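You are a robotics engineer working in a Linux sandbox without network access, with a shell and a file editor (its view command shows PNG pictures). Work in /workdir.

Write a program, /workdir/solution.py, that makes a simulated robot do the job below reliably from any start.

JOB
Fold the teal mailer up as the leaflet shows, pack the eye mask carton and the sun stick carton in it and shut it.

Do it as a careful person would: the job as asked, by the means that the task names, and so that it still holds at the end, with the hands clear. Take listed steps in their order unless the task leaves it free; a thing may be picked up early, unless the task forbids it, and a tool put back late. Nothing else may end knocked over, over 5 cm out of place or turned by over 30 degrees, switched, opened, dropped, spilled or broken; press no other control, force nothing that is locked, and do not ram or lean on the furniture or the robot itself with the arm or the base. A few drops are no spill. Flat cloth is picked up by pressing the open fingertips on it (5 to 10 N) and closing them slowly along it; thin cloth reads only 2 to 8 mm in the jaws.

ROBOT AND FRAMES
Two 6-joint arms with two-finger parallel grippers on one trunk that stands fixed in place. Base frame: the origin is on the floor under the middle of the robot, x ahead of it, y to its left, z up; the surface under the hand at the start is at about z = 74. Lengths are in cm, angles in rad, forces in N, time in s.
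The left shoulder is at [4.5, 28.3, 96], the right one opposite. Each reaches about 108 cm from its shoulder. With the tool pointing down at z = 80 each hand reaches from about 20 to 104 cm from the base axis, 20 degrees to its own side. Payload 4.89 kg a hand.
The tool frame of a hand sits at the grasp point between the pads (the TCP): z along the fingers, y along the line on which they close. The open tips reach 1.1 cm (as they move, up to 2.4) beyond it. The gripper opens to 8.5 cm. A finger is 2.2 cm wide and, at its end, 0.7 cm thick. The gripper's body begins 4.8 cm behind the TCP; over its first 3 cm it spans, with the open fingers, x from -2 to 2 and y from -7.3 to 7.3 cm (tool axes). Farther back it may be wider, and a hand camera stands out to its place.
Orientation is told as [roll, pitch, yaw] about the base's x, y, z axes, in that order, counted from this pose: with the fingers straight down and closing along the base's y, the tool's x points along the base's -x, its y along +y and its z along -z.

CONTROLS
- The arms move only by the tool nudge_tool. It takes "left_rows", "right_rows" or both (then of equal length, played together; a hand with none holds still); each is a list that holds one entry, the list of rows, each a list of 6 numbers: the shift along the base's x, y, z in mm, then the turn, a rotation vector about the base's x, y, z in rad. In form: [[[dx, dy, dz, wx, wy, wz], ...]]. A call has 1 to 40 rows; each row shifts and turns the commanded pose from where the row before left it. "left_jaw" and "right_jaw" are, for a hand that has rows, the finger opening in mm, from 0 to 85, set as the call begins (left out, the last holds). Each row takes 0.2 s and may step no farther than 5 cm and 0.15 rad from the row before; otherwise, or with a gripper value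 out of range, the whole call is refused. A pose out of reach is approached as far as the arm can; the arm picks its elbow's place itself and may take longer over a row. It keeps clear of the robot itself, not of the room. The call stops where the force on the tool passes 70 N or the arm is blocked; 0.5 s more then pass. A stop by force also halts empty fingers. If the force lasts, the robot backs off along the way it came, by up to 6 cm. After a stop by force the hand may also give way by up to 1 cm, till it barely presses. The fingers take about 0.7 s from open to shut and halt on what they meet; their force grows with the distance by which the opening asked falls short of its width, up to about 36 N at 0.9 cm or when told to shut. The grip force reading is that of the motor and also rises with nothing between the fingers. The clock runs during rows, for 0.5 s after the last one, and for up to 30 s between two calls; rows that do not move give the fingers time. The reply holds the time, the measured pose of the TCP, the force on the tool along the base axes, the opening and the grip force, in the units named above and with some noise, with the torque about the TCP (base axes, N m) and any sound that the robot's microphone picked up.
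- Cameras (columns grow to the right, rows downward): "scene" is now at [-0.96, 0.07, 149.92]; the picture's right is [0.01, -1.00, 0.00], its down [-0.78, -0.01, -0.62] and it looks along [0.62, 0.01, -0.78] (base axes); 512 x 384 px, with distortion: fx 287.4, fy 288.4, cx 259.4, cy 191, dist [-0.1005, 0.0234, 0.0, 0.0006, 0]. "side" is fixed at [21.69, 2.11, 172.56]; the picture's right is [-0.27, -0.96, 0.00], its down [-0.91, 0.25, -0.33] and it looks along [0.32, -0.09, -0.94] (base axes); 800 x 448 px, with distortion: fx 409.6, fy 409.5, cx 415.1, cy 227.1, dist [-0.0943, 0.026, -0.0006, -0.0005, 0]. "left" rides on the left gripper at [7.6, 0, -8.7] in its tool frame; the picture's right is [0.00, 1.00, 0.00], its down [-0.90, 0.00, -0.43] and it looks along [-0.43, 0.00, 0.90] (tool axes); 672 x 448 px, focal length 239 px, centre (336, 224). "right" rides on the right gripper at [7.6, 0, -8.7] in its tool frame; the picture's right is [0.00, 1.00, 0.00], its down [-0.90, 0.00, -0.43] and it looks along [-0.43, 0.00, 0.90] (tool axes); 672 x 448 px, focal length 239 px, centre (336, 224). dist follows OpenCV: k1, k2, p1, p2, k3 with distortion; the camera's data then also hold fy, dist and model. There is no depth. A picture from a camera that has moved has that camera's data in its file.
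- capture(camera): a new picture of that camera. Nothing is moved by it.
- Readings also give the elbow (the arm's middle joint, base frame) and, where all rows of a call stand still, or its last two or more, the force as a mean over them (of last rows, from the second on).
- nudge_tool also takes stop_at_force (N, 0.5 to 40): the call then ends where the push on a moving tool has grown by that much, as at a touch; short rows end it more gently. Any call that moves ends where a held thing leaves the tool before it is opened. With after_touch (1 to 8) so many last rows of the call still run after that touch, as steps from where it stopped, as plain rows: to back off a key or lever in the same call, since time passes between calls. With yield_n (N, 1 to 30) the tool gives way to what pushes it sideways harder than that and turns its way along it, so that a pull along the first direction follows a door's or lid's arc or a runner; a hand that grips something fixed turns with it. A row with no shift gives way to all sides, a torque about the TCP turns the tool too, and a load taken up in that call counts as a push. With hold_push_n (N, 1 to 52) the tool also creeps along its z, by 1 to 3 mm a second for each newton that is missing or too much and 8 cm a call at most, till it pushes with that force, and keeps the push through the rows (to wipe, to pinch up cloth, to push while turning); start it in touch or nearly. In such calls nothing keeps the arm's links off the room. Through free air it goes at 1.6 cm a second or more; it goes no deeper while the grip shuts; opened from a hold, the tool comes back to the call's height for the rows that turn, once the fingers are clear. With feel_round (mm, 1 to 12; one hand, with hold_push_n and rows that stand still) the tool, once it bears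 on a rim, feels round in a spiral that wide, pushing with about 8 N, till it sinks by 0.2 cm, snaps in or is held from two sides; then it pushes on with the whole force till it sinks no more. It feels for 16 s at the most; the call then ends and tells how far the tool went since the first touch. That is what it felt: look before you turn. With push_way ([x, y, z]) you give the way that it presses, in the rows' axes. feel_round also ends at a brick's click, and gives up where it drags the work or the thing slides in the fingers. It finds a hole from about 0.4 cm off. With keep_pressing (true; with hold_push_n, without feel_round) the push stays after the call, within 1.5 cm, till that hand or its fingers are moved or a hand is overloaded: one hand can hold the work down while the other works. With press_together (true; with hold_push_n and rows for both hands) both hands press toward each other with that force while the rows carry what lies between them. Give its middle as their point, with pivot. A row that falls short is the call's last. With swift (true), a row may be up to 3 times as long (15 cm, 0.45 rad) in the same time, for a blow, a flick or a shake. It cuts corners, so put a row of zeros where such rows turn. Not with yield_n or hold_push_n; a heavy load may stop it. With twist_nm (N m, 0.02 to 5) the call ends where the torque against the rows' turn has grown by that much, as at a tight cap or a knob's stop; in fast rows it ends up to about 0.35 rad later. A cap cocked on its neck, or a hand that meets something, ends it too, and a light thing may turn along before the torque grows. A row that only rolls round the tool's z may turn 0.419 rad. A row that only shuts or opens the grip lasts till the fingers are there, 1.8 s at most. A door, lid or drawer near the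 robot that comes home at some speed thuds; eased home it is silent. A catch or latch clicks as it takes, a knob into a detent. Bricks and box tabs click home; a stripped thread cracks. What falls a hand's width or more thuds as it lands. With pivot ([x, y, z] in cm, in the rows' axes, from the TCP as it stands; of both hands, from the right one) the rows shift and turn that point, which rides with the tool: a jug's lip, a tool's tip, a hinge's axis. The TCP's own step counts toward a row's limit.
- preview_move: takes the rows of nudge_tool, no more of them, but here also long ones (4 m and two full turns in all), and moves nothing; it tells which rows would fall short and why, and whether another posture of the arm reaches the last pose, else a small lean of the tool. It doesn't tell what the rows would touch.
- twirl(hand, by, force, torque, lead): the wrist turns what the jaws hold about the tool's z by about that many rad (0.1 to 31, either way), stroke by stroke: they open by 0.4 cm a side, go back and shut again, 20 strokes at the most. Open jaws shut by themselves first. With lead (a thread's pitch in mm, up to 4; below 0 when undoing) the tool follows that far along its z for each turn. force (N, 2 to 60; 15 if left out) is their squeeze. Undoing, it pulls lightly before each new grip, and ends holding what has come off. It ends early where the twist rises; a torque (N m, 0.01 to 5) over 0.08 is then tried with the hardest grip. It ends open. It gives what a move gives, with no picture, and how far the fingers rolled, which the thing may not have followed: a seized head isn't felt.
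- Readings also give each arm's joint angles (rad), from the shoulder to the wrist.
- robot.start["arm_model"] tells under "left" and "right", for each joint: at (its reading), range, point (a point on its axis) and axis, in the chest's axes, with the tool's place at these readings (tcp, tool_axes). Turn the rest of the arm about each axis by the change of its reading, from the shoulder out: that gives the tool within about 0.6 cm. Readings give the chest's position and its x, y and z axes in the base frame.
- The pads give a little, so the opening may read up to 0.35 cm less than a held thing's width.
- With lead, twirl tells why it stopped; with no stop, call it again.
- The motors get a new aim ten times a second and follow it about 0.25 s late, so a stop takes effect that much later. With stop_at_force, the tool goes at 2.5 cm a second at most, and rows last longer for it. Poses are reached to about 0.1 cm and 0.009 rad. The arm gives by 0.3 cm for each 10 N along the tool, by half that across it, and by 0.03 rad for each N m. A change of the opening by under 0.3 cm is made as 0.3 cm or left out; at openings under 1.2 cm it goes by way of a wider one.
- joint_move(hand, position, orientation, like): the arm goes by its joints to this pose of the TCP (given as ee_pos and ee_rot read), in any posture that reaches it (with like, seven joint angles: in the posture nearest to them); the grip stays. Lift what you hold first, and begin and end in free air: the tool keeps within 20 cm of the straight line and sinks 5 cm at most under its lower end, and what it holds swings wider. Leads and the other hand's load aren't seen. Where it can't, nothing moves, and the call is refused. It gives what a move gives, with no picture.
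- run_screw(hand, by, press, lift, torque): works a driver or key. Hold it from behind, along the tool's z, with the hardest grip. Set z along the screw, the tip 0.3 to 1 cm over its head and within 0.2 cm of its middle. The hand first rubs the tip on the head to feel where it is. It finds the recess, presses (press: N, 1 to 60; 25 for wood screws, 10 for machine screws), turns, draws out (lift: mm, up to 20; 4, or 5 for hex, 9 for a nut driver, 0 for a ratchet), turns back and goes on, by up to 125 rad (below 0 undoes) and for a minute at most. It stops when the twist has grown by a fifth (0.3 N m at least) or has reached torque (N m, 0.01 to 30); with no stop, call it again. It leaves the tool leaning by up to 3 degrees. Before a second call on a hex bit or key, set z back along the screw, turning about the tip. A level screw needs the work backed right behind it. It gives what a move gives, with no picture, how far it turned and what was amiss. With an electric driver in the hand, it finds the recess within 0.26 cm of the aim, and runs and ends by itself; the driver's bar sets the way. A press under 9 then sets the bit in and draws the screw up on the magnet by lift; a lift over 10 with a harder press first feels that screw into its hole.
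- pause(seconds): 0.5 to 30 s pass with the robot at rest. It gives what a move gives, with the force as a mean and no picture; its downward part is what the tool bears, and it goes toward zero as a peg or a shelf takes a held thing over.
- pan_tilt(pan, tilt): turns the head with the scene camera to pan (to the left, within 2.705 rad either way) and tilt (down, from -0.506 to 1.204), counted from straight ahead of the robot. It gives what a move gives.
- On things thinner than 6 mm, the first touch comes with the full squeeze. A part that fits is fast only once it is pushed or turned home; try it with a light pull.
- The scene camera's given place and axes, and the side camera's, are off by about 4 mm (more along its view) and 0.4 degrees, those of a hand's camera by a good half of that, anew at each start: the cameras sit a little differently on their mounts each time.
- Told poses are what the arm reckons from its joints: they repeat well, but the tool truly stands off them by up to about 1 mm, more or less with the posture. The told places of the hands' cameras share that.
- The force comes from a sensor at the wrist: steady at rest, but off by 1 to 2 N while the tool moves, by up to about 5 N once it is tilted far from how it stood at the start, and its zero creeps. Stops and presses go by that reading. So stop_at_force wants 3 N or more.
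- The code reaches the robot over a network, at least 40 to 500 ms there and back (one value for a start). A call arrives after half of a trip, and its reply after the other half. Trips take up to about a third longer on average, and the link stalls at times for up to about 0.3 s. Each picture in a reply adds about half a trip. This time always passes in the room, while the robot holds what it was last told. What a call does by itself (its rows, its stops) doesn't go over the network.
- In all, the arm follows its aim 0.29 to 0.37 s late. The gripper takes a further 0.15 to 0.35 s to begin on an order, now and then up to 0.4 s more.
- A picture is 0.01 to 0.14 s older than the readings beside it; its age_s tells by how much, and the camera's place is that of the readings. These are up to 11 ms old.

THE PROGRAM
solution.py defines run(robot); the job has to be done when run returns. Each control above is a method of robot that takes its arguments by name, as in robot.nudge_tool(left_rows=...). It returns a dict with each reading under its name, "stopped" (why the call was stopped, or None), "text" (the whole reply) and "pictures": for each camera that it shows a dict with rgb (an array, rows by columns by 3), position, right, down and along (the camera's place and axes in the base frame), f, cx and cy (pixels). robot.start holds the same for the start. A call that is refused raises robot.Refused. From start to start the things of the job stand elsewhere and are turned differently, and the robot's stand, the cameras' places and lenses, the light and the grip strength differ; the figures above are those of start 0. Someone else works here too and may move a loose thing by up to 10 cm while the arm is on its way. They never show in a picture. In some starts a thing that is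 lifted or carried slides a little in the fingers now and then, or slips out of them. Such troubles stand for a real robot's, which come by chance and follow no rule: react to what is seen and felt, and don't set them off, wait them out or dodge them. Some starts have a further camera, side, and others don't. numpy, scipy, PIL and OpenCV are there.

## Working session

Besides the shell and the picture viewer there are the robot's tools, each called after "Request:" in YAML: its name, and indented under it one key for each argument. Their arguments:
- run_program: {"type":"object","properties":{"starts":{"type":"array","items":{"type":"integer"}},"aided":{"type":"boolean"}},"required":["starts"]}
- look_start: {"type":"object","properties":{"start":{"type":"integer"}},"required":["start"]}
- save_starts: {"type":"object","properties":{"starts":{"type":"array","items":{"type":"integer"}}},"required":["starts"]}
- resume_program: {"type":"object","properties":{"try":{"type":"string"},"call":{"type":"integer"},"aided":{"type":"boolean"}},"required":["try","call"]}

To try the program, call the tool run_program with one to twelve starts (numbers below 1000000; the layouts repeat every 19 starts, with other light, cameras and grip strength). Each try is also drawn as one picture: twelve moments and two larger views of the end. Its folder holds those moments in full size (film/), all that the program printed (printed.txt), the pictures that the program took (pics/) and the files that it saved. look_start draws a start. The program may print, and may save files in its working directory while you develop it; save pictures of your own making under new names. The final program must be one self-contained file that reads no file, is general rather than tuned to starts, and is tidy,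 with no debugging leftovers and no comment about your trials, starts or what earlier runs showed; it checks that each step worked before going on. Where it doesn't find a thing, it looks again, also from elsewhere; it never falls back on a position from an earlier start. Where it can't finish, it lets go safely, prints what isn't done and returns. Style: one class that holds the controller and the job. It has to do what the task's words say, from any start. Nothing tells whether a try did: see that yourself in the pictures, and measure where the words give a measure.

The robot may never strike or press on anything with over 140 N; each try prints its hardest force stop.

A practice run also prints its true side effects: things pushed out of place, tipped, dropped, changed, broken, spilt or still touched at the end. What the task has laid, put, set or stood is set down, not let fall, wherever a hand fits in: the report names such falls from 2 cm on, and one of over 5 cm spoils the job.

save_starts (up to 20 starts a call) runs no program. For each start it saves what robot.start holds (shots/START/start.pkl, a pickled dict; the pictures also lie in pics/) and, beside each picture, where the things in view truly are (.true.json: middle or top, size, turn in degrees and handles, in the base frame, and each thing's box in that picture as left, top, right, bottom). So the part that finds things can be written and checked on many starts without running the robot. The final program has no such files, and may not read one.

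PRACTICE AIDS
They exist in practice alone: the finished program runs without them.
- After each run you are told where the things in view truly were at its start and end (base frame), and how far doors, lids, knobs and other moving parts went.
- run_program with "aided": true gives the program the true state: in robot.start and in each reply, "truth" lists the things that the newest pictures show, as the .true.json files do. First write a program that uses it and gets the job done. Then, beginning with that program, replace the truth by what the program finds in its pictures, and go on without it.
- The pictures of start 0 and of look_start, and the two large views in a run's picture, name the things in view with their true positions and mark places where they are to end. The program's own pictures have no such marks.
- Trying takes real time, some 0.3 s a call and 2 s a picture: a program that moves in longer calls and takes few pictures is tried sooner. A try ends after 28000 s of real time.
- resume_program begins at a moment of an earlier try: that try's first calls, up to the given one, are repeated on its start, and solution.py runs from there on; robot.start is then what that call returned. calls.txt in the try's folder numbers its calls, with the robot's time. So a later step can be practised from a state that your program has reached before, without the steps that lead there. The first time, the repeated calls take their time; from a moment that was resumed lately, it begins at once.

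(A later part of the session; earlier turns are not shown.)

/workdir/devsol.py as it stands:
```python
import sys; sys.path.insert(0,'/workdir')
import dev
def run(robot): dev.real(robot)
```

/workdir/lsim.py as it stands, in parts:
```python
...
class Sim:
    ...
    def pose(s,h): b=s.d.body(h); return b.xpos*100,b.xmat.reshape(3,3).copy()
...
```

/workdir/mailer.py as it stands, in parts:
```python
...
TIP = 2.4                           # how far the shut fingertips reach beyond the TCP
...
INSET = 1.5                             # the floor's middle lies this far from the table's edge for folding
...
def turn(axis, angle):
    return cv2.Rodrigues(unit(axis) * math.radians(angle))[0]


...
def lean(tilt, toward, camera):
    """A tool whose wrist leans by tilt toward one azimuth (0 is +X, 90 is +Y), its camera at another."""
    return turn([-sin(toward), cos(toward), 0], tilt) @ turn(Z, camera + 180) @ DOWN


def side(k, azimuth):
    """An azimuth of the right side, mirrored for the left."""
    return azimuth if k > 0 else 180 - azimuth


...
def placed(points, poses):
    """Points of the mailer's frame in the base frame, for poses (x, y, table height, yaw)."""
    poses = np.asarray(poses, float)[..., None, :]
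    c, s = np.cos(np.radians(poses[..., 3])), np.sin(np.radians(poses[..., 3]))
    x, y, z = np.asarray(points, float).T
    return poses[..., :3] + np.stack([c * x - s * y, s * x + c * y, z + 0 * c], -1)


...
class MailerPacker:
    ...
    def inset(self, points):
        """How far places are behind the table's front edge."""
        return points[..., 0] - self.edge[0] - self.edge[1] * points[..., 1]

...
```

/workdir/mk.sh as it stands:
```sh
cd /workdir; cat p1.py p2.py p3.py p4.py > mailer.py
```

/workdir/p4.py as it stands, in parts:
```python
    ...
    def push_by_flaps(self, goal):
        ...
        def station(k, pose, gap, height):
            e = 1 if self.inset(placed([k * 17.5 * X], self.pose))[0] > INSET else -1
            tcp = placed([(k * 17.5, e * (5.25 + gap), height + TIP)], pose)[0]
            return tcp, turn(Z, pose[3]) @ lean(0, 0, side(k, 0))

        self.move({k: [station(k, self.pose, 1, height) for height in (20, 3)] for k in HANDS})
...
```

```bash
cd /workdir; cat p2.py; cat dev.py; cat c20.py
```

```text
    # ---- Seeing ----

    def view(self, k):
        """A picture of this hand's camera, its pixels sorted by their hue beside the table's."""
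        picture = self.robot.capture(camera=HANDS[k])['pictures'][HANDS[k]]
        rgb = cv2.GaussianBlur(picture['rgb'].astype(np.float32), (0, 0), .7) + 4
        hue, light = np.log(rgb[..., ::2] / rgb[..., 1:2]), rgb[..., 1]
        warm = (hue[..., 0] > .08) & (hue[..., 1] < -.12) & (light > 55)
        if warm.mean() > .15:
            self.wood[k] = np.median(hue[warm], axis=0)
        red, blue = np.moveaxis(hue - self.wood[k], -1, 0)
        teal = (red < -.58) & (blue > .1) & (blue < .45) & (light > 26)
        teal |= (red < -.34) & (blue > .07) & (light > 26) & (distance_to(teal) < 2.5)       # its blurred border
        hidden = ~teal & (light < 58)       # the grippers are black
        lit = ~teal & ~hidden
        return dict(eye=picture['position'] + self.camera_error[k], focus=picture['f'],
                    axes=np.array([picture['right'], picture['down'], picture['along']]),
                    centre=np.array([picture['cx'], picture['cy']]), teal=teal, hidden=hidden, black=~teal & (light < 34),
                    wood=lit & (np.hypot(red, blue) < .11),
                    green=lit & (red < -.27) & (red > -.56) & (red + blue < -.12),
                    orange=lit & (red > -.2) & (blue < -.14),
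                    white=lit & (light > 185) & (red < -.13) & (blue > .06))

    def views(self):
        return [self.view(k) for k in HANDS]

    @staticmethod
    def project(view, points):
        seen = (points - view['eye']) @ view['axes'].T
        return view['centre'] + view['focus'] * seen[..., :2] / np.maximum(seen[..., 2:], 1)

    @staticmethod
    def unproject(view, pixels, z):
        rays = np.c_[(pixels - view['centre']) / view['focus'], np.ones(len(pixels))] @ view['axes']
        return view['eye'] + rays * (z - view['eye'][2]) / np.minimum(rays[:, 2:], -.05)

    def map_table(self, views):
        """Maps the table's top and the things on it, and finds its front edge."""
        ground = np.dstack([GRID, np.full(GRID.shape[:2], self.pose[2])])
        pixels = [self.project(view, ground) for view in views]
        wood, teal = (np.any([sample(view[kind], at) for view, at in zip(views, pixels)], axis=0)
                      for kind in ('wood', 'teal'))
        wood = despeckled(wood, 5).astype(np.uint8)
        count, labels, stats, _ = cv2.connectedComponentsWithStats(wood | teal)
        if count < 2 or stats[1:, 4].max() * CELL ** 2 < 2000:
            return False
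        wood *= labels == 1 + stats[1:, 4].argmax()
        self.table = cv2.fillConvexPoly(0 * wood, cv2.convexHull(cv2.findNonZero(wood)), 1) > 0
        self.clutter = self.table & (wood == 0)
        self.edge = np.array([np.median(GRID[wood.argmax(axis=0)[wood.any(axis=0)], 0, 0]), 0])
        return self.find_edge(views, 8)

    def find_edge(self, views, within):
        """Fits the table's front edge as (x at y = 0, slope). The pictures' tops face the robot."""
        points = []
        for view in views:
            rows, columns = view['wood'].argmax(axis=0), np.arange(view['wood'].shape[1])
            clear = (rows > 3) & (distance_to(view['teal'])[rows, columns] > 6)
            points.append(self.unproject(view, np.c_[columns, rows - 1][clear], self.pose[2]))
        x, y, _ = np.vstack(points).T
        near = abs(x - self.edge[0] - self.edge[1] * y) < within
        if near.sum() < 200:
            return False
        self.edge = least_squares(lambda line: (line[0] + line[1] * y - x)[near], self.edge,
                                  loss='cauchy', f_scale=.3).x
        return True

    def find_carton(self, name, views):
        """A carton's place on the table as x, y and the yaw of its length, from the view nearest to it."""
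        colour, length, width = CARTONS[name]
        found = []
        for view in views:
            coloured = despeckled(view[colour], 3)
            height = view['eye'][2] - self.pose[2]
            band = view['white'] & (distance_to(coloured) < 2 * view['focus'] / height)
            body = cv2.morphologyEx((coloured | band).astype(np.uint8), cv2.MORPH_CLOSE, np.ones((5, 5)))
            in_sight = distance_to(np.pad(view['black'][1:-1, 1:-1], 1, constant_values=True)) > 3
            for contour in cv2.findContours(body, cv2.RETR_EXTERNAL, cv2.CHAIN_APPROX_NONE)[0]:
                outline = self.unproject(view, contour[:, 0], self.pose[2] + .9)[:, :2]
                middle, (long, short), yaw = cv2.minAreaRect(outline.astype(np.float32))
                if long < short:
                    long, short, yaw = short, long, yaw + 90
                slant = np.linalg.norm(middle - view['eye'][:2]) / height
                whole = np.mean(sample(in_sight, contour[:, 0])) > .9
                if whole and slant < 1.4 and on_map(self.table, middle) \
                        and -1 < long - length < 1.2 + 2 * slant and -1.3 < short - width < 1.2 + 2 * slant:
                    found.append((slant, *middle, yaw))
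        if found:
            self.cartons[name] = np.array(min(found)[1:])
        return bool(found)

    def offset_in_jaws(self, name, k):
        """How far the gripped carton sits off the fingers' middle, toward the hand's camera."""
        colour, length, width = CARTONS[name]
        view, (tcp, tool) = self.view(k), self.measured(k)
        offsets = np.arange(-7, 7.1, .25)
        top = [(x, y, 1.4) for x in np.linspace(-length / 2, length / 2, 45) for y in np.linspace(-width / 4, width / 4, 7)]
        points = tcp + (top + offsets[:, None, None] * X) @ tool.T
        return offsets[sample(2 * view[colour] + view['hidden'] - 1, self.project(view, points)).sum(1).argmax()]

    def search_mailer(self, views, folds, span, spin):
        """The rough pose, within span cm and spin degrees of the last, that covers most teal."""
        offsets, yaws = np.arange(-span, span + 1, 2.5), np.arange(-spin, spin + 1, 10)
        poses = self.pose + np.stack(np.meshgrid(offsets, offsets, [0], yaws), -1).reshape(-1, 4)
        poses = poses[on_map(self.table, poses) > 0]
        points = np.vstack([np.vstack([p.mean(axis=0), .3 * p.mean(axis=0) + .7 * along_outline(p, 6) @ p])
                            for p in panels(folds)])
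        score = sum(sample(2 * view['teal'] + view['hidden'] - 1, self.project(view, placed(points, poses))).sum(1)
                    for view in views)
        return poses[score.argmax()]

    def silhouette(self, view, pose, folds):
        shape = np.zeros(view['teal'].shape, np.uint8)
        for polygon in panels(folds):
            cv2.fillPoly(shape, [np.rint(self.project(view, placed(polygon, pose))).astype(np.int32)], 1)
        return cv2.morphologyEx(shape, cv2.MORPH_CLOSE, np.ones((7, 7))) > 0

    def lies_flat(self, views, crease):
        """Whether teal shows where it could only be if this crease were not folded."""
        seen = np.concatenate([view['teal'][self.silhouette(view, self.pose, {**self.folds, crease: 0})
                                            & (distance_to(self.silhouette(view, self.pose, self.folds)) > 3)]
                               for view in views])
        return seen.sum() > 15 + .5 * len(seen)

    def fit_mailer(self, views, pose, folds, loose=()):
        """Fits the mailer's outline to the teal. Gives the pose, the folds and the share that misfits."""
        def unpack(values):
            return np.r_[values[:2], pose[2], values[2]], {**folds, **dict(zip(loose, values[3:]))}

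        def outline(values):
            where, angles = unpack(values)
            return placed(weights @ np.vstack(panels(angles)), where)

        def misfit(values):
            points = outline(values)
            gaps = [map_coordinates(gap, self.project(view, points[use]).T[::-1], order=1, mode='nearest')
                    * ((points[use] - view['eye']) @ view['axes'][2]) / view['focus']
                    for view, gap, use in zip(views, distances, used)]
            return np.concatenate([*gaps, (values - first)[3:] / 200])

        weights = block_diag(*[along_outline(p, .7) for p in panels({})])
        distances = [distance_to(view['teal']) - distance_to(~view['teal'] & ~view['hidden']) for view in views]
        first = values = np.array([*pose[[0, 1, 3]], *(folds.get(name, 0) for name in loose)], float)
        for scale in (2, 1, .5, .25, .15):
            used = []
            for view in views:
                rim = (distance_to(~self.silhouette(view, *unpack(values))) < 2.1) & (distance_to(view['hidden']) > 2)
                used.append(sample(rim, self.project(view, outline(values))) > 0)
            if sum(map(np.sum, used)) < 40:
                return pose, folds, 1.
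            values = least_squares(misfit, values, loss='cauchy', f_scale=scale, diff_step=1e-4, max_nfev=12).x
        return *unpack(values), np.mean(abs(misfit(values)) > 1.1)

    def locate(self, views, folds, loose=(), span=12, spin=30):
        """Updates the mailer's pose and the loose creases' angles if it is seen to be folded about like this."""
        fit = self.fit_mailer(views, self.pose, folds, loose)
        if fit[2] > .12:
            found = self.fit_mailer(views, self.search_mailer(views, folds, span, spin), folds, loose)
            fit = min(fit, found, key=lambda result: result[2])
        if fit[2] < .25:
            self.pose, self.folds = fit[:2]
        return fit[2] < .25

    def look_over_table(self):
        """Yields the views of both hands from one place after another, high over the table."""
        for x, y in ((58, 24), (70, 14), (48, 42)):
            self.withdraw({k: (x, -k * y, 44) for k in HANDS})
            yield self.views()

    def look_at_mailer(self):
        self.withdraw({k: (self.pose[0] + 5.5 + 2 * k, self.pose[1] - 17 * k, 30) for k in HANDS})
        views = self.views()
        for name in CARTONS:
            self.find_carton(name, views)
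        return views

    def survey(self):
        """Finds the table, the flat blank and the cartons; all else on the table is clutter."""
        for views in self.look_over_table():
            if not self.map_table(views):
                continue
            self.pose[:2] = GRID[self.table].mean(axis=0)
            if self.locate(views, {}, (), 55, 180) and all([self.find_carton(name, views) for name in CARTONS]):
                own = self.sweep([self.pose]) | np.any([self.carton_gap(name, GRID) < 1.5 for name in CARTONS], axis=0)
                clutter = self.clutter & (distance_to(own) * CELL > 1.5) & (distance_to(~self.table) * CELL > 2)
                self.clutter = despeckled(clutter, 3)
                return
        raise RuntimeError('the table, the flat mailer and both cartons could not be found')

"""Debug subclass: logs estimates against the truth, saves views and state."""
import pickle, time, sys, os
from mailer import *
import mailer
from lib1 import SHORT
np.set_printoptions(precision=2,suppress=True,linewidth=220)
NAME={'teal mailer '+a:b for a,b in [('front wall','front'),('back wall','back'),('lid','lid'),('tuck flap','tuck')]}
for h in('left','right'):
    NAME.update({f'teal mailer {h} {a}':f'{h} {b}' for a,b in [('outer wall',)*2,('wall top',)*2,('inner wall',)*2,('front ear',)*2,('back ear',)*2,('lid wing','wing')]})
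AB={v:SHORT[k] for k,v in NAME.items()}
def frames():
    f=sys._getframe()
    while f: yield f; f=f.f_back
class Spy:
    owner=None
    def __init__(s,r): s.r=r; s.start=r.start; s.Refused=r.Refused; s.T={}; s.n=0; s.pics=[]; s.fmax={'left':0,'right':0}; s.note(r.start)
    def note(s,x):
        for t in x.get('truth',[]) or []: s.T[t['name']]=t
        for h in s.fmax:
            if h+'_force' in x: s.fmax[h]=max(s.fmax[h],np.linalg.norm(x[h+'_force']))
        if x.get('stopped'): print('   call',s.n,'STOP',x['stopped'][:110])
        for l in x.get('text','').split('\n'):
            if any(w in l for w in('heard','reach','short','clear of')): print('   call',s.n,l[:150])
        return x
    def __getattr__(s,n):
        def f(**k):
            s.n+=1; x=s.note(getattr(s.r,n)(**k))
            if n=='capture': s.pics.append((k['camera'],x['pictures'][k['camera']]))
            elif s.owner: s.owner.trace(x,k)
            return x
        return f
class Dev(MailerPacker):
    quiet=False
    def __init__(s,r): s.raw=r; super().__init__(Spy(r)); s.looks=0; s.robot.owner=s; s.tr=open('trace.txt','w',buffering=1)
    def truth(s):
        T=s.robot.T; m=T.get('teal mailer')
        return (np.r_[m['centre'][:2],74,m['yaw']],{v:T[k]['now'] for k,v in NAME.items() if k in T}) if m else (None,{})
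    def trace(s,x,k):
        p,A=s.truth(); o='%d t%.0f L%d'%(s.robot.n,x['clock'],next((f.f_lineno for f in frames() if f.f_code.co_filename.endswith('mailer.py') and f.f_code.co_name not in('move','go','go_both','shift','jaw','wait','lead','carry','withdraw')),0)); old=s.reading; s.reading=x
        for j,h in HANDS.items():
            F=turn(Z,-s.pose[3])@x[h+'_force']
            if h+'_rows' in k or np.linalg.norm(F)>3: o+=' %s(%.1f %.1f %.1f)F(%.0f %.0f %.0f)w%.1f'%(h[0],*s.to_mailer(*s.measured(j))[0],*F,x[h+'_width'])
        if p is not None: o+=' | box %.1f %.1f %.0f t%s '%(*(turn(Z,-s.pose[3])@(p-s.pose)[:3])[:2],wrap(p[3]-s.pose[3]),s.robot.T['teal mailer'].get('tilt',''))+' '.join('%s=%.0f'%(AB[n],v) for n,v in A.items() if abs(v-s.lastA.get(n,0))>1.5)
        s.lastA={n:v if abs(v-s.lastA.get(n,0))>1.5 else s.lastA.get(n,0) for n,v in {**s.lastA,**A}.items()}
        s.reading=old; s.tr.write(o+(' STOP' if x.get('stopped') else '')+(' click' if 'click' in x['text'] else '')+'\n')
    lastA={}; fine=False
    def go(s,k,*path,**kw):
        if not s.fine: return super().go(k,*path,**kw)
        for p in path: super().go(k,p,**kw)
    def log(s,*a): print('[%d t%.0f]'%(s.robot.n,s.reading['clock']),*a)
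    def state(s): return {k:v for k,v in s.__dict__.items() if k not in('robot','raw','reading','tr')}
    def locate(s,views,folds,*a):
        before=s.pose.copy(); ok=super().locate(views,folds,*a); p,A=s.truth(); s.looks+=1
        if ok and type(s.raw).__name__=='Sim' and a and 'front' in a[0] and 'left outer wall' not in folds: s.folds['front']+=3; s.folds['back']+=3
        if not s.quiet: pickle.dump(dict(pics=s.robot.pics[-2:],before=before,asked=folds,pose=s.pose,folds=s.folds,truth=(p,A),T=s.robot.T,err=s.camera_error,wood=s.wood,call=s.robot.n),open('look%02d.pkl'%s.looks,'wb'))
        e='' if p is None else 'err %.2f %.2f %.1f'%(*(s.pose-p)[:2],wrap((s.pose-p)[3]))
        s.log('locate',int(ok),'mis %.2f'%s.mis,'(%.1f %.1f %.2f %.1f)'%tuple(s.pose),e,' '.join('%s=%.0f'%(AB[k],v)+('/%.0f'%A[k] if k in A else '') for k,v in s.folds.items() if a and k in a[0]))
        return ok
    def lies_flat(s,views,c):
        r=super().lies_flat(views,c)
        if r: s.log('FLAT',c)
        return r
    def fit_mailer(s,*a):
        r=super().fit_mailer(*a); s.mis=r[2]; return r
    def calibrate(s,views):
        ok=super().calibrate(views); p,_=s.truth(); s.log('calibrate',ok,s.camera_error[-1],s.camera_error[1],'pose',s.pose,'' if p is None else s.pose-p); return ok
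    def find_edge(s,*a):
        ok=super().find_edge(*a); s.log('edge',ok,'%.2f %.2f'%(s.edge[0],math.degrees(s.edge[1]))); return ok
    def stroke(s,c,path):
        ok=super().stroke(c,path); s.log('stroke',ok,path[0],'->',path[-1]); return ok
    def pick_up(s,name):
        k=super().pick_up(name); s.log('picked',name,k,s.cartons[name],'w',s.width(k)); return k
    def offset_in_jaws(s,name,k):
        r=super().offset_in_jaws(name,k); t=s.robot.T.get(name); s.log('offset',name,r,t and (s.measured(k)[1].T@(t['centre']-s.measured(k)[0])))
        if not s.quiet: pickle.dump((s.robot.pics[-1],s.measured(k),t,s.pose,name,s.wood),open('snap%03d.pkl'%s.robot.n,'wb'))
        return r
    def set_aside(s,name,sw):
        super().set_aside(name,sw); s.log('aside',name,s.cartons[name])
    def is_packed(s,name,views):
        ok=super().is_packed(name,views); s.log('packed',name,ok,np.array(s.robot.T.get(name,{}).get('centre',0))); return ok
    def steps(s):
        def wrapit(i,name,f):
            def g():
                try: f()
                finally:
                    s.log('== %d'%i,name,'Fmax %.0f %.0f'%tuple(s.robot.fmax.values())); s.robot.fmax={'left':0,'right':0}
                    if type(s.raw).__name__=='Sim': s.raw.report()
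                if not s.quiet: pickle.dump((s.state(),s.raw.state() if type(s.raw).__name__=='Sim' else None),open('state%d.pkl'%i,'wb'))
            return name,g
        return [wrapit(i,*x) for i,x in enumerate(super().steps())][s.first:s.last]
    first=0; last=99; lenient=False
def run(robot,state=None,first=0,last=99,lenient=False):
    Dev.lenient=lenient; b=Dev(robot); b.first=first; b.last=last
    if state: b.__dict__.update(pickle.load(open(state,'rb'))[0]); b.first=first; b.last=last
    b.run(); return b
def find_state(robot):
    import glob,re
    best=(1e9,None,0)
    for lg in glob.glob('/workdir/runs/*/log.txt'):
        for m in re.finditer(r'\[(\d+) t(\d+)\] == (\d+)',open(lg).read()):
            fn=os.path.dirname(lg)+'/state%s.pkl'%m[3]
            if abs(int(m[2])-robot.start['clock'])<8 and os.path.exists(fn):
                st=pickle.load(open(fn,'rb'))[0]; e=sum(np.linalg.norm(st['aim'][j][0]-robot.start[h+'_ee_pos']) for j,h in HANDS.items())+.05*abs(int(m[2])-robot.start['clock'])
                best=min(best,(e,fn,int(m[3])+1))
    return best
def real(robot,count=99,**k):
    import contextlib,traceback
    if robot.start['clock']>1 and 'state' not in k:
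        e,k['state'],k['first']=find_state(robot); k['last']=k['first']+count; print('resumed',e,k)
    elif 'last' not in k: k['last']=count
    with open('log.txt','w',buffering=1) as f, contextlib.redirect_stdout(f):
        try: run(robot,**k)
        except Exception: traceback.print_exc(file=f)
    print(open('log.txt').read().strip().split('\n')[-1][:200])
# usage: c20.py START STEP dx dy dyaw [last]: knock the box before STEP in lsim, then go on
import sys,os,time,pickle; sys.path.insert(0,'/workdir')
import lsim,dev,numpy as np,mujoco
from scipy.spatial.transform import Rotation as R
s,first=int(sys.argv[1]),int(sys.argv[2]); dx,dy,da=map(float,sys.argv[3:6]); last=int(sys.argv[6]) if len(sys.argv)>6 else first+1
os.chdir(f'/workdir/l/{s}'); r=lsim.Sim(s); st,sim=pickle.load(open('state%d.pkl'%(first-1),'rb')); r.load(sim)
q=r.d.qpos; q[0]+=dx/100; q[1]+=dy/100; w=(R.from_euler('z',da,degrees=True)*R.from_quat(np.roll(q[3:7],-1))).as_quat(); q[3:7]=np.roll(w,1); mujoco.mj_forward(r.m,r.d)
b=dev.Dev(r); b.__dict__.update(st); b.quiet=True; b.first=first; b.last=last
b.locate(b.look_at_mailer(),b.folds); b.run()
```

```bash
cd /workdir; python - <<'E'
s=open('p4.py').read()
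s=s.replace("""            e = 1 if self.inset(placed([k * 17.5 * X], self.pose))[0] > INSET else -1
            tcp = placed([(k * 17.5, e * (5.25 + gap), height + TIP)], pose)[0]
            return tcp, turn(Z, pose[3]) @ lean(0, 0, side(k, 0))
""","""            e = 1 if self.inset(placed([k * 20 * X], self.pose))[0] > INSET else -1
            tcp = placed([(k * 20, e * (5.1 + gap), height + TIP)], pose)[0]
            return tcp, turn(Z, pose[3]) @ lean(0, 0, side(k, 0))
""")
open('p4.py','w').write(s)
E
sh mk.sh; (python c20.py 0 5 3.4 .7 10 2>&1 | cut -c1-220 | tail -20) & (python c20.py 14 2 3 -2 12 2>&1 | cut -c1-220| tail -20); wait
```

```text
[4 t54] locate 1 mis 0.00 (47.8 -1.3 73.99 -77.8) err 0.00 -0.11 0.1 
[10 t68] locate 1 mis 0.00 (45.4 -0.2 73.99 -91.9) err -0.02 -0.03 -0.0 
[27 t114] locate 1 mis 0.00 (45.2 -0.2 73.99 -92.5) err -0.01 -0.07 0.1 B=88/85 F=86/85
[27 t114] == 2 crease the front and back walls Fmax 32 9
##  F=85 B=85 |  | 
The mailer is folded, packed and shut.
[4 t204] locate 1 mis 0.00 (42.8 0.6 73.99 -81.6) err -0.01 0.03 0.2 
[10 t216] locate 1 mis 0.16 (39.7 0.8 73.99 -90.0) err -0.03 0.08 -0.1 
   call 30 heard: click
[41 t257] locate 1 mis 0.00 (39.3 0.8 73.99 -92.2) err -0.15 0.03 -0.3 B=89/87 F=91/88
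[41 t257] == 5 roll the right wall in Fmax 14 16
##  F=88 B=87 |  | !right joint2 0.10
The mailer is folded, packed and shut.
```

```bash
cd /workdir; cp devsol.py solution.py; mkdir -p old/047; cp p?.py mailer.py old/047/
```

```text
(no output)
```

Request:
run_program:
  starts: [27,40,50,55,56,57,58,59,60,61,62,63]
  aided: true

```text
start 27: the program ran to its end; ended at 600 s after 266 calls; force stops 0; side effects: none; picture: runs/047_start27/film.png
truly, at the start (base frame, cm): teal mailer middle [63.5, -6.2, 74.1], turned 164.0 degrees; eye mask carton middle [52.2, 21.9, 74.9], turned -156.0 degrees; teal mailer inside top [63.4, -6.6, 74.3], turned 164.0 degrees; sun stick carton middle [75.3, -36.8, 74.9], turned -71.0 degrees; teal mailer tuck flap middle [57.1, -28.2, 74.1], turned to -0.0 degrees (shut 90.0, open 0.0); teal mailer left lid wing middle [69.1, -24.0, 74.1], turned to 0.0 degrees (shut 90.0, open 0.0); teal mailer lid middle [59.2, -21.1, 74.1], turned to -0.0 degrees (shut 90.0, open 0.0); teal mailer right front ear middle [55.0, 4.3, 74.1], turned to -0.0 degrees (shut 90.0, open 0.0); teal mailer left back ear middle [72.0, -16.7, 74.1], turned to 0.0 degrees (shut 90.0, open 0.0); teal mailer back wall middle [61.3, -13.8, 74.1], turned to -0.0 degrees (shut 90.0, open 0.0); teal mailer right lid wing middle [49.2, -18.2, 74.1], turned to 0.0 degrees (shut 90.0, open 0.0); teal mailer right wall top middle [48.5, -1.9, 74.1], turned to -0.0 degrees (shut 90.0, open 0.0); teal mailer right inner wall middle [45.5, -1.0, 74.1], turned to -0.0 degrees (shut 90.0, open 0.0); teal mailer right outer wall middle [51.7, -2.8, 74.1], turned to -0.0 degrees (shut 90.0, open 0.0); teal mailer front wall middle [65.7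, 1.3, 74.1], turned to 0.0 degrees (shut 90.0, open 0.0); teal mailer right back ear middle [50.7, -10.5, 74.1], turned to 0.0 degrees (shut 90.0, open 0.0)
truly, at the end (base frame, cm): teal mailer middle [52.5, -0.2, 74.1], turned -90.0 degrees; eye mask carton middle [52.4, 0.2, 75.2], turned 91.0 degrees; teal mailer inside top [52.9, -0.2, 74.3], turned -90.0 degrees; sun stick carton middle [52.5, -0.2, 77.0], turned -89.0 degrees; teal mailer left wall top middle [52.4, 8.8, 80.0], turned to 94.9 degrees (shut 90.0, open 0.0); teal mailer right wall top middle [52.6, -9.2, 80.1], turned to 88.6 degrees (shut 90.0, open 0.0); teal mailer left lid wing middle [52.6, 7.7, 77.7], turned to 97.5 degrees (shut 90.0, open 0.0); teal mailer left outer wall middle [52.4, 9.2, 77.1], turned to 89.6 degrees (shut 90.0, open 0.0); teal mailer left back ear middle [55.2, 8.9, 76.9], turned to 89.4 degrees (shut 90.0, open 0.0); teal mailer left inner wall middle [52.4, 8.5, 77.1], turned to 84.4 degrees (shut 90.0, open 0.0); teal mailer right back ear middle [55.3, -9.2, 76.9], turned to 89.4 degrees (shut 90.0, open 0.0); teal mailer right lid wing middle [52.7, -8.1, 77.7], turned to 96.5 degrees (shut 90.0, open 0.0); teal mailer left front ear middle [49.6, 8.8, 77.0], turned to 89.4 degrees (shut 90.0, open 0.0); teal mailer right outer wall middle [52.6, -9.5, 77.1], turned to 89.5 degrees (shut 90.0, open 0.0); teal mailer right inner wall middle [52.6, -8.8, 77.2], turned to 90.7 degrees (shut 90.0, open 0.0); teal mailer lid middle [52.5, -0.2, 79.8], turned to 91.5 degrees (shut 90.0, open 0.0)
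truly, parts that move: teal mailer tuck flap turns from 90 (shut) to 0 (open) degrees: -0 at the start, -0 to 104.3 on the way, 88 at the end; teal mailer left lid wing turns from 90 (shut) to 0 (open) degrees: 0 at the start, 0 to 164.5 on the way, 97.5 at the end; teal mailer lid turns from 90 (shut) to 0 (open) degrees: -0 at the start, -35.1 to 91.5 on the way, 91.5 at the end; teal mailer right front ear turns from 90 (shut) to 0 (open) degrees: -0 at the start, -8 to 148 on the way, 89.4 at the end; teal mailer left back ear turns from 90 (shut) to 0 (open) degrees: 0 at the start, -8.2 to 145.5 on the way, 89.4 at the end; teal mailer back wall turns from 90 (shut) to 0 (open) degrees: -0 at the start, -0 to 140.1 on the way, 91.3 at the end; teal mailer right lid wing turns from 90 (shut) to 0 (open) degrees: 0 at the start, 0 to 164.3 on the way, 96.5 at the end; teal mailer right wall top turns from 90 (shut) to 0 (open) degrees: -0 at the start, -0 to 98.9 on the way, 88.6 at the end
The mailer is folded, packed and shut.

start 40: the program ran to its end; ended at 526 s after 239 calls; force stops 0; side effects: none; picture: runs/047_start40/film.png
truly, at the start (base frame, cm): teal mailer middle [58.1, -1.4, 74.1], turned -44.0 degrees; eye mask carton middle [54.2, 27.3, 74.9], turned 145.0 degrees; teal mailer inside top [58.4, -1.1, 74.3], turned -44.0 degrees; sun stick carton middle [62.9, -26.6, 74.9], turned -151.0 degrees; teal mailer left lid wing middle [61.5, 17.0, 74.1], turned to 0.0 degrees (shut 90.0, open 0.0); teal mailer left back ear middle [55.5, 11.9, 74.1], turned to 0.0 degrees (shut 90.0, open 0.0); teal mailer left inner wall middle [44.6, 11.6, 74.1], turned to -0.0 degrees (shut 90.0, open 0.0); teal mailer left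 wall top middle [46.9, 9.4, 74.1], turned to -0.0 degrees (shut 90.0, open 0.0); teal mailer left outer wall middle [49.3, 7.1, 74.1], turned to -0.0 degrees (shut 90.0, open 0.0); teal mailer lid middle [68.9, 9.8, 74.1], turned to -0.0 degrees (shut 90.0, open 0.0); pink rugby ball middle [77.5, 37.0, 79.6], turned 93.0 degrees; teal mailer tuck flap middle [74.0, 15.1, 74.1], turned to -0.0 degrees (shut 90.0, open 0.0); teal mailer right inner wall middle [71.6, -14.4, 74.1], turned to -0.0 degrees (shut 90.0, open 0.0); teal mailer back wall middle [63.6, 4.3, 74.1], turned to -0.0 degrees (shut 90.0, open 0.0); teal mailer right front ear middle [60.8, -14.7, 74.1], turned to -0.0 degrees (shut 90.0, open 0.0); teal mailer right wall top middle [69.3, -12.2, 74.1], turned to -0.0 degrees (shut 90.0, open 0.0)
truly, at the end (base frame, cm): teal mailer middle [52.9, -0.4, 74.1], turned -92.0 degrees; eye mask carton middle [52.4, -0.8, 75.2], turned 87.0 degrees; teal mailer inside top [53.3, -0.4, 74.3], turned -92.0 degrees; sun stick carton middle [52.8, -0.8, 77.0], turned -92.0 degrees; teal mailer left wall top middle [53.1, 8.6, 80.0], turned to 94.8 degrees (shut 90.0, open 0.0); teal mailer right wall top middle [52.6, -9.4, 80.1], turned to 86.4 degrees (shut 90.0, open 0.0); teal mailer left lid wing middle [53.2, 7.6, 77.7], turned to 97.0 degrees (shut 90.0, open 0.0); teal mailer left outer wall middle [53.1, 9.0, 77.1], turned to 89.6 degrees (shut 90.0, open 0.0); teal mailer left back ear middle [55.8, 8.5, 76.9], turned to 89.4 degrees (shut 90.0, open 0.0); teal mailer left inner wall middle [53.1, 8.3, 77.1], turned to 84.4 degrees (shut 90.0, open 0.0); teal mailer right back ear middle [55.3, -9.5, 76.9], turned to 89.4 degrees (shut 90.0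, open 0.0); teal mailer left front ear middle [50.3, 8.7, 77.0], turned to 89.4 degrees (shut 90.0, open 0.0); teal mailer right lid wing middle [52.8, -8.3, 77.7], turned to 96.5 degrees (shut 90.0, open 0.0); teal mailer right outer wall middle [52.6, -9.7, 77.1], turned to 89.5 degrees (shut 90.0, open 0.0); teal mailer right inner wall middle [52.6, -9.0, 77.2], turned to 92.9 degrees (shut 90.0, open 0.0); teal mailer lid middle [52.9, -0.4, 79.8], turned to 91.5 degrees (shut 90.0, open 0.0)
truly, parts that move: teal mailer left lid wing turns from 90 (shut) to 0 (open) degrees: 0 at the start, 0 to 163.8 on the way, 97 at the end; teal mailer left back ear turns from 90 (shut) to 0 (open) degrees: 0 at the start, -7.3 to 148.7 on the way, 89.4 at the end; teal mailer left inner wall turns from 90 (shut) to 0 (open) degrees: -0 at the start, -0.3 to 108 on the way, 84.4 at the end; teal mailer left wall top turns from 90 (shut) to 0 (open) degrees: -0 at the start, -0.8 to 99 on the way, 94.8 at the end; teal mailer left outer wall turns from 90 (shut) to 0 (open) degrees: -0 at the start, -0 to 90.4 on the way, 89.6 at the end; teal mailer lid turns from 90 (shut) to 0 (open) degrees: -0 at the start, -35.2 to 91.5 on the way, 91.5 at the end; teal mailer tuck flap turns from 90 (shut) to 0 (open) degrees: -0 at the start, -0 to 104.4 on the way, 88 at the end; teal mailer right inner wall turns from 90 (shut) to 0 (open) degrees: -0 at the start, -0 to 108.8 on the way, 92.9 at the end
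The mailer is folded, packed and shut.

start 50: the program ran to its end; ended at 524 s after 252 calls; force stops 0; side effects: none; picture: runs/047_start50/film.png
truly, at the start (base frame, cm): teal mailer middle [71.8, -4.5, 74.1], turned 169.0 degrees; eye mask carton middle [63.0, 34.2, 74.9], turned 137.0 degrees; teal mailer inside top [71.7, -4.9, 74.3], turned 169.0 degrees; sun stick carton middle [81.1, -37.5, 74.9], turned -47.0 degrees; teal mailer tuck flap middle [67.6, -27.0, 74.1], turned to -0.0 degrees (shut 90.0, open 0.0); teal mailer lid middle [68.9, -19.8, 74.1], turned to -0.0 degrees (shut 90.0, open 0.0); teal mailer left lid wing middle [79.1, -21.7, 74.1], turned to 0.0 degrees (shut 90.0, open 0.0); teal mailer right front ear middle [62.3, 5.1, 74.1], turned to -0.0 degrees (shut 90.0, open 0.0); teal mailer right lid wing middle [58.8, -17.9, 74.1], turned to 0.0 degrees (shut 90.0, open 0.0); teal mailer right inner wall middle [53.4, -1.0, 74.1], turned to -0.0 degrees (shut 90.0, open 0.0); teal mailer right wall top middle [56.5, -1.6, 74.1], turned to -0.0 degrees (shut 90.0, open 0.0); teal mailer back wall middle [70.4, -12.2, 74.1], turned to -0.0 degrees (shut 90.0, open 0.0); teal mailer right outer wall middle [59.7, -2.2, 74.1], turned to -0.0 degrees (shut 90.0, open 0.0); teal mailer left back ear middle [81.3, -14.1, 74.1], turned to 0.0 degrees (shut 90.0, open 0.0); teal mailer front wall middle [73.3, 3.2, 74.1], turned to 0.0 degrees (shut 90.0, open 0.0); teal mailer right back ear middle [59.5, -10.0, 74.1], turned to 0.0 degrees (shut 90.0, open 0.0)
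truly, at the end (base frame, cm): teal mailer middle [62.0, -0.1, 74.1], turned -92.0 degrees; eye mask carton middle [61.8, 0.2, 75.2], turned 88.0 degrees; teal mailer inside top [62.4, -0.1, 74.3], turned -92.0 degrees; sun stick carton middle [62.0, -0.2, 77.0], turned -92.0 degrees; teal mailer left wall top middle [62.3, 8.9, 80.0], turned to 91.6 degrees (shut 90.0, open 0.0); teal mailer right wall top middle [61.7, -9.1, 80.1], turned to 86.0 degrees (shut 90.0, open 0.0); teal mailer left lid wing middle [62.4, 7.9, 77.7], turned to 96.3 degrees (shut 90.0, open 0.0); teal mailer left outer wall middle [62.3, 9.3, 77.1], turned to 89.5 degrees (shut 90.0, open 0.0); teal mailer left back ear middle [65.0, 8.8, 76.9], turned to 89.4 degrees (shut 90.0, open 0.0); teal mailer left inner wall middle [62.3, 8.5, 77.2], turned to 87.7 degrees (shut 90.0, open 0.0); teal mailer right back ear middle [64.5, -9.2, 76.9], turned to 89.4 degrees (shut 90.0, open 0.0); teal mailer left front ear middle [59.5, 9.0, 77.0], turned to 89.4 degrees (shut 90.0, open 0.0); teal mailer right lid wing middle [61.9, -8.1, 77.7], turned to 96.1 degrees (shut 90.0, open 0.0); teal mailer right outer wall middle [61.7, -9.4, 77.1], turned to 89.5 degrees (shut 90.0, open 0.0); teal mailer right inner wall middle [61.8, -8.7, 77.2], turned to 93.3 degrees (shut 90.0, open 0.0); teal mailer lid middle [62.1, -0.1, 79.8], turned to 91.5 degrees (shut 90.0, open 0.0)
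truly, parts that move: teal mailer tuck flap turns from 90 (shut) to 0 (open) degrees: -0 at the start, -0 to 103.5 on the way, 88 at the end; teal mailer lid turns from 90 (shut) to 0 (open) degrees: -0 at the start, -35.5 to 91.5 on the way, 91.5 at the end; teal mailer left lid wing turns from 90 (shut) to 0 (open) degrees: 0 at the start, 0 to 163.2 on the way, 96.3 at the end; teal mailer right front ear turns from 90 (shut) to 0 (open) degrees: -0 at the start, -6.3 to 147.8 on the way, 89.4 at the end; teal mailer right lid wing turns from 90 (shut) to 0 (open) degrees: 0 at the start, 0 to 162.6 on the way, 96.1 at the end; teal mailer right inner wall turns from 90 (shut) to 0 (open) degrees: -0 at the start, -0 to 107.7 on the way, 93.3 at the end; teal mailer right wall top turns from 90 (shut) to 0 (open) degrees: -0 at the start, -0 to 98.7 on the way, 86 at the end; teal mailer back wall turns from 90 (shut) to 0 (open) degrees: -0 at the start, -0.1 to 139 on the way, 91.3 at the end
The mailer is folded, packed and shut.

start 55: the program ran to its end; ended at 676 s after 281 calls; force stops 0; side effects: none; picture: runs/047_start55/film.png
truly, at the start (base frame, cm): teal mailer middle [69.3, -3.0, 74.1], turned -104.0 degrees; eye mask carton middle [71.0, 24.7, 74.9], turned -160.0 degrees; teal mailer inside top [69.7, -3.1, 74.3], turned -104.0 degrees; sun stick carton middle [73.3, -31.7, 74.9], turned -47.0 degrees; teal mailer right inner wall middle [64.7, -21.2, 74.1], turned to -0.0 degrees (shut 90.0, open 0.0); teal mailer right wall top middle [65.5, -18.1, 74.1], turned to -0.0 degrees (shut 90.0, open 0.0); teal mailer right outer wall middle [66.3, -15.0, 74.1], turned to -0.0 degrees (shut 90.0, open 0.0);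 teal mailer left front ear middle [64.6, 9.6, 74.1], turned to -0.0 degrees (shut 90.0, open 0.0); teal mailer right back ear middle [74.0, -15.7, 74.1], turned to 0.0 degrees (shut 90.0, open 0.0); teal mailer right front ear middle [59.1, -11.9, 74.1], turned to -0.0 degrees (shut 90.0, open 0.0); teal mailer right lid wing middle [81.8, -16.9, 74.1], turned to 0.0 degrees (shut 90.0, open 0.0); teal mailer left wall top middle [73.2, 12.1, 74.1], turned to -0.0 degrees (shut 90.0, open 0.0); teal mailer left inner wall middle [73.9, 15.2, 74.1], turned to -0.0 degrees (shut 90.0, open 0.0); teal mailer front wall middle [61.7, -1.1, 74.1], turned to 0.0 degrees (shut 90.0, open 0.0); teal mailer left outer wall middle [72.4, 8.9, 74.1], turned to -0.0 degrees (shut 90.0, open 0.0); teal mailer back wall middle [76.9, -5.0, 74.1], turned to -0.0 degrees (shut 90.0, open 0.0)
truly, at the end (base frame, cm): teal mailer middle [61.9, -0.2, 74.1], turned -90.0 degrees; eye mask carton middle [61.8, 0.0, 75.2], turned 90.0 degrees; teal mailer inside top [62.3, -0.2, 74.3], turned -90.0 degrees; sun stick carton middle [61.8, -0.1, 77.0], turned -90.0 degrees; teal mailer left wall top middle [61.9, 8.8, 80.1], turned to 88.8 degrees (shut 90.0, open 0.0); teal mailer right wall top middle [61.9, -9.2, 80.1], turned to 87.2 degrees (shut 90.0, open 0.0); teal mailer left lid wing middle [62.0, 7.7, 77.7], turned to 97.1 degrees (shut 90.0, open 0.0); teal mailer left outer wall middle [61.9, 9.2, 77.1], turned to 89.5 degrees (shut 90.0, open 0.0); teal mailer left back ear middle [64.6, 8.8, 76.9], turned to 89.4 degrees (shut 90.0, open 0.0); teal mailer left inner wall middle [61.9, 8.4, 77.2], turned to 90.5 degrees (shut 90.0, open 0.0); teal mailer right back ear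 middle [64.6, -9.2, 76.9], turned to 89.4 degrees (shut 90.0, open 0.0); teal mailer right lid wing middle [62.1, -8.2, 77.7], turned to 96.6 degrees (shut 90.0, open 0.0); teal mailer right outer wall middle [61.9, -9.6, 77.1], turned to 89.5 degrees (shut 90.0, open 0.0); teal mailer left front ear middle [59.1, 8.8, 77.0], turned to 89.4 degrees (shut 90.0, open 0.0); teal mailer right inner wall middle [61.9, -8.8, 77.2], turned to 92.1 degrees (shut 90.0, open 0.0); teal mailer lid middle [61.9, -0.2, 79.8], turned to 91.5 degrees (shut 90.0, open 0.0)
truly, parts that move: teal mailer right inner wall turns from 90 (shut) to 0 (open) degrees: -0 at the start, -0 to 107.9 on the way, 92.1 at the end; teal mailer right wall top turns from 90 (shut) to 0 (open) degrees: -0 at the start, -0 to 99 on the way, 87.2 at the end; teal mailer right outer wall turns from 90 (shut) to 0 (open) degrees: -0 at the start, -0 to 90.3 on the way, 89.5 at the end; teal mailer left front ear turns from 90 (shut) to 0 (open) degrees: -0 at the start, -7.5 to 148.8 on the way, 89.4 at the end; teal mailer right back ear turns from 90 (shut) to 0 (open) degrees: 0 at the start, -7.4 to 146.6 on the way, 89.4 at the end; teal mailer right front ear turns from 90 (shut) to 0 (open) degrees: -0 at the start, -7.5 to 148.7 on the way, 89.4 at the end; teal mailer right lid wing turns from 90 (shut) to 0 (open) degrees: 0 at the start, 0 to 163.7 on the way, 96.6 at the end; teal mailer left wall top turns from 90 (shut) to 0 (open) degrees: -0 at the start, -0.8 to 99 on the way, 88.8 at the end
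The mailer is folded, packed and shut.

start 56: the program ran to its end; ended at 526 s after 251 calls; force stops 0; side effects: none; picture: runs/047_start56/film.png
truly, at the start (base frame, cm): teal mailer middle [62.7, -9.4, 74.1], turned -132.0 degrees; eye mask carton middle [61.3, 14.1, 74.9], turned -65.0 degrees; teal mailer inside top [63.0, -9.7, 74.3], turned -132.0 degrees; sun stick carton middle [64.2, -38.2, 74.9], turned -22.0 degrees; teal mailer left front ear middle [64.3, 4.0, 74.1], turned to -0.0 degrees (shut 90.0, open 0.0); teal mailer front wall middle [56.8, -4.2, 74.1], turned to 0.0 degrees (shut 90.0, open 0.0); teal mailer right lid wing middle [67.4, -27.4, 74.1], turned to 0.0 degrees (shut 90.0, open 0.0); teal mailer right back ear middle [61.0, -22.8, 74.1], turned to 0.0 degrees (shut 90.0, open 0.0); teal mailer left outer wall middle [70.8, -0.2, 74.1], turned to -0.0 degrees (shut 90.0, open 0.0); teal mailer left wall top middle [73.0, 2.3, 74.1], turned to -0.0 degrees (shut 90.0, open 0.0); teal mailer right inner wall middle [50.2, -23.5, 74.1], turned to -0.0 degrees (shut 90.0, open 0.0); teal mailer left inner wall middle [75.1, 4.7, 74.1], turned to -0.0 degrees (shut 90.0, open 0.0); teal mailer right wall top middle [52.3, -21.1, 74.1], turned to -0.0 degrees (shut 90.0, open 0.0); teal mailer right front ear middle [49.5, -12.6, 74.1], turned to -0.0 degrees (shut 90.0, open 0.0); teal mailer right outer wall middle [54.5, -18.6, 74.1], turned to -0.0 degrees (shut 90.0, open 0.0); teal mailer left back ear middle [75.8, -6.2, 74.1], turned to 0.0 degrees (shut 90.0, open 0.0)
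truly, at the end (base frame, cm): teal mailer middle [57.8, 0.1, 74.1], turned -92.0 degrees; eye mask carton middle [57.6, 0.4, 75.2], turned -92.0 degrees; teal mailer inside top [58.2, 0.1, 74.3], turned -92.0 degrees; sun stick carton middle [57.8, 0.2, 77.0], turned 88.0 degrees; teal mailer left wall top middle [58.1, 9.1, 80.0], turned to 92.4 degrees (shut 90.0, open 0.0); teal mailer right wall top middle [57.6, -8.9, 80.1], turned to 85.7 degrees (shut 90.0, open 0.0); teal mailer left lid wing middle [58.2, 8.1, 77.7], turned to 95.5 degrees (shut 90.0, open 0.0); teal mailer left outer wall middle [58.1, 9.4, 77.1], turned to 89.5 degrees (shut 90.0, open 0.0); teal mailer left back ear middle [60.8, 9.0, 76.9], turned to 89.4 degrees (shut 90.0, open 0.0); teal mailer left inner wall middle [58.1, 8.7, 77.2], turned to 86.9 degrees (shut 90.0, open 0.0); teal mailer right back ear middle [60.3, -9.0, 76.9], turned to 89.4 degrees (shut 90.0, open 0.0); teal mailer left front ear middle [55.3, 9.2, 77.0], turned to 89.4 degrees (shut 90.0, open 0.0); teal mailer right lid wing middle [57.8, -7.9, 77.7], turned to 96.4 degrees (shut 90.0, open 0.0); teal mailer right outer wall middle [57.6, -9.3, 77.1], turned to 89.5 degrees (shut 90.0, open 0.0); teal mailer right inner wall middle [57.6, -8.5, 77.2], turned to 93.6 degrees (shut 90.0, open 0.0); teal mailer lid middle [57.9, 0.1, 79.8], turned to 91.5 degrees (shut 90.0, open 0.0)
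truly, parts that move: teal mailer left front ear turns from 90 (shut) to 0 (open) degrees: -0 at the start, -8.2 to 147.5 on the way, 89.4 at the end; teal mailer front wall turns from 90 (shut) to 0 (open) degrees: 0 at the start, 0 to 138.8 on the way, 89.1 at the end; teal mailer right lid wing turns from 90 (shut) to 0 (open) degrees: 0 at the start, 0 to 164.5 on the way, 96.4 at the end; teal mailer right back ear turns from 90 (shut) to 0 (open) degrees: 0 at the start, -6.8 to 147 on the way, 89.4 at the end; teal mailer left outer wall turns from 90 (shut) to 0 (open) degrees: -0 at the start, -0.1 to 90.3 on the way, 89.5 at the end; teal mailer left wall top turns from 90 (shut) to 0 (open) degrees: -0 at the start, -0.8 to 98.8 on the way, 92.4 at the end; teal mailer right inner wall turns from 90 (shut) to 0 (open) degrees: -0 at the start, -0 to 107.6 on the way, 93.6 at the end; teal mailer left inner wall turns from 90 (shut) to 0 (open) degrees: -0 at the start, -0.2 to 107.8 on the way, 86.9 at the end
The mailer is folded, packed and shut.

start 57: the program ran to its end; ended at 605 s after 262 calls; force stops 0; side effects: none; picture: runs/047_start57/film.png
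truly, at the start (base frame, cm): teal mailer middle [68.3, 2.4, 74.1], turned 125.0 degrees; eye mask carton middle [48.5, 26.8, 74.9], turned -162.0 degrees; teal mailer inside top [68.0, 2.2, 74.3], turned 125.0 degrees; sun stick carton middle [52.5, -31.4, 74.9], turned -165.0 degrees; pink rugby ball middle [72.5, 37.0, 79.6], turned 93.0 degrees; teal mailer right front ear middle [68.2, 15.9, 74.1], turned to -0.0 degrees (shut 90.0, open 0.0); teal mailer right inner wall middle [57.5, 17.7, 74.1], turned to -0.0 degrees (shut 90.0, open 0.0); teal mailer left lid wing middle [61.6, -15.0, 74.1], turned to 0.0 degrees (shut 90.0, open 0.0); teal mailer right wall top middle [59.4, 15.1, 74.1], turned to -0.0 degrees (shut 90.0, open 0.0); teal mailer right outer wall middle [61.2, 12.5, 74.1], turned to -0.0 degrees (shut 90.0, open 0.0); teal mailer tuck flap middle [49.7, -10.8, 74.1], turned to -0.0 degrees (shut 90.0, open 0.0); teal mailer left back ear middle [68.5, -11.1, 74.1], turned to 0.0 degrees (shut 90.0, open 0.0); teal mailer lid middle [55.6, -6.6, 74.1], turned to -0.0 degrees (shut 90.0, open 0.0); teal mailer front wall middle [74.7, 6.9, 74.1], turned to 0.0 degrees (shut 90.0, open 0.0); teal mailer back wall middle [61.9, -2.1, 74.1], turned to -0.0 degrees (shut 90.0, open 0.0); teal mailer right back ear middle [55.6, 7.0, 74.1], turned to 0.0 degrees (shut 90.0, open 0.0)
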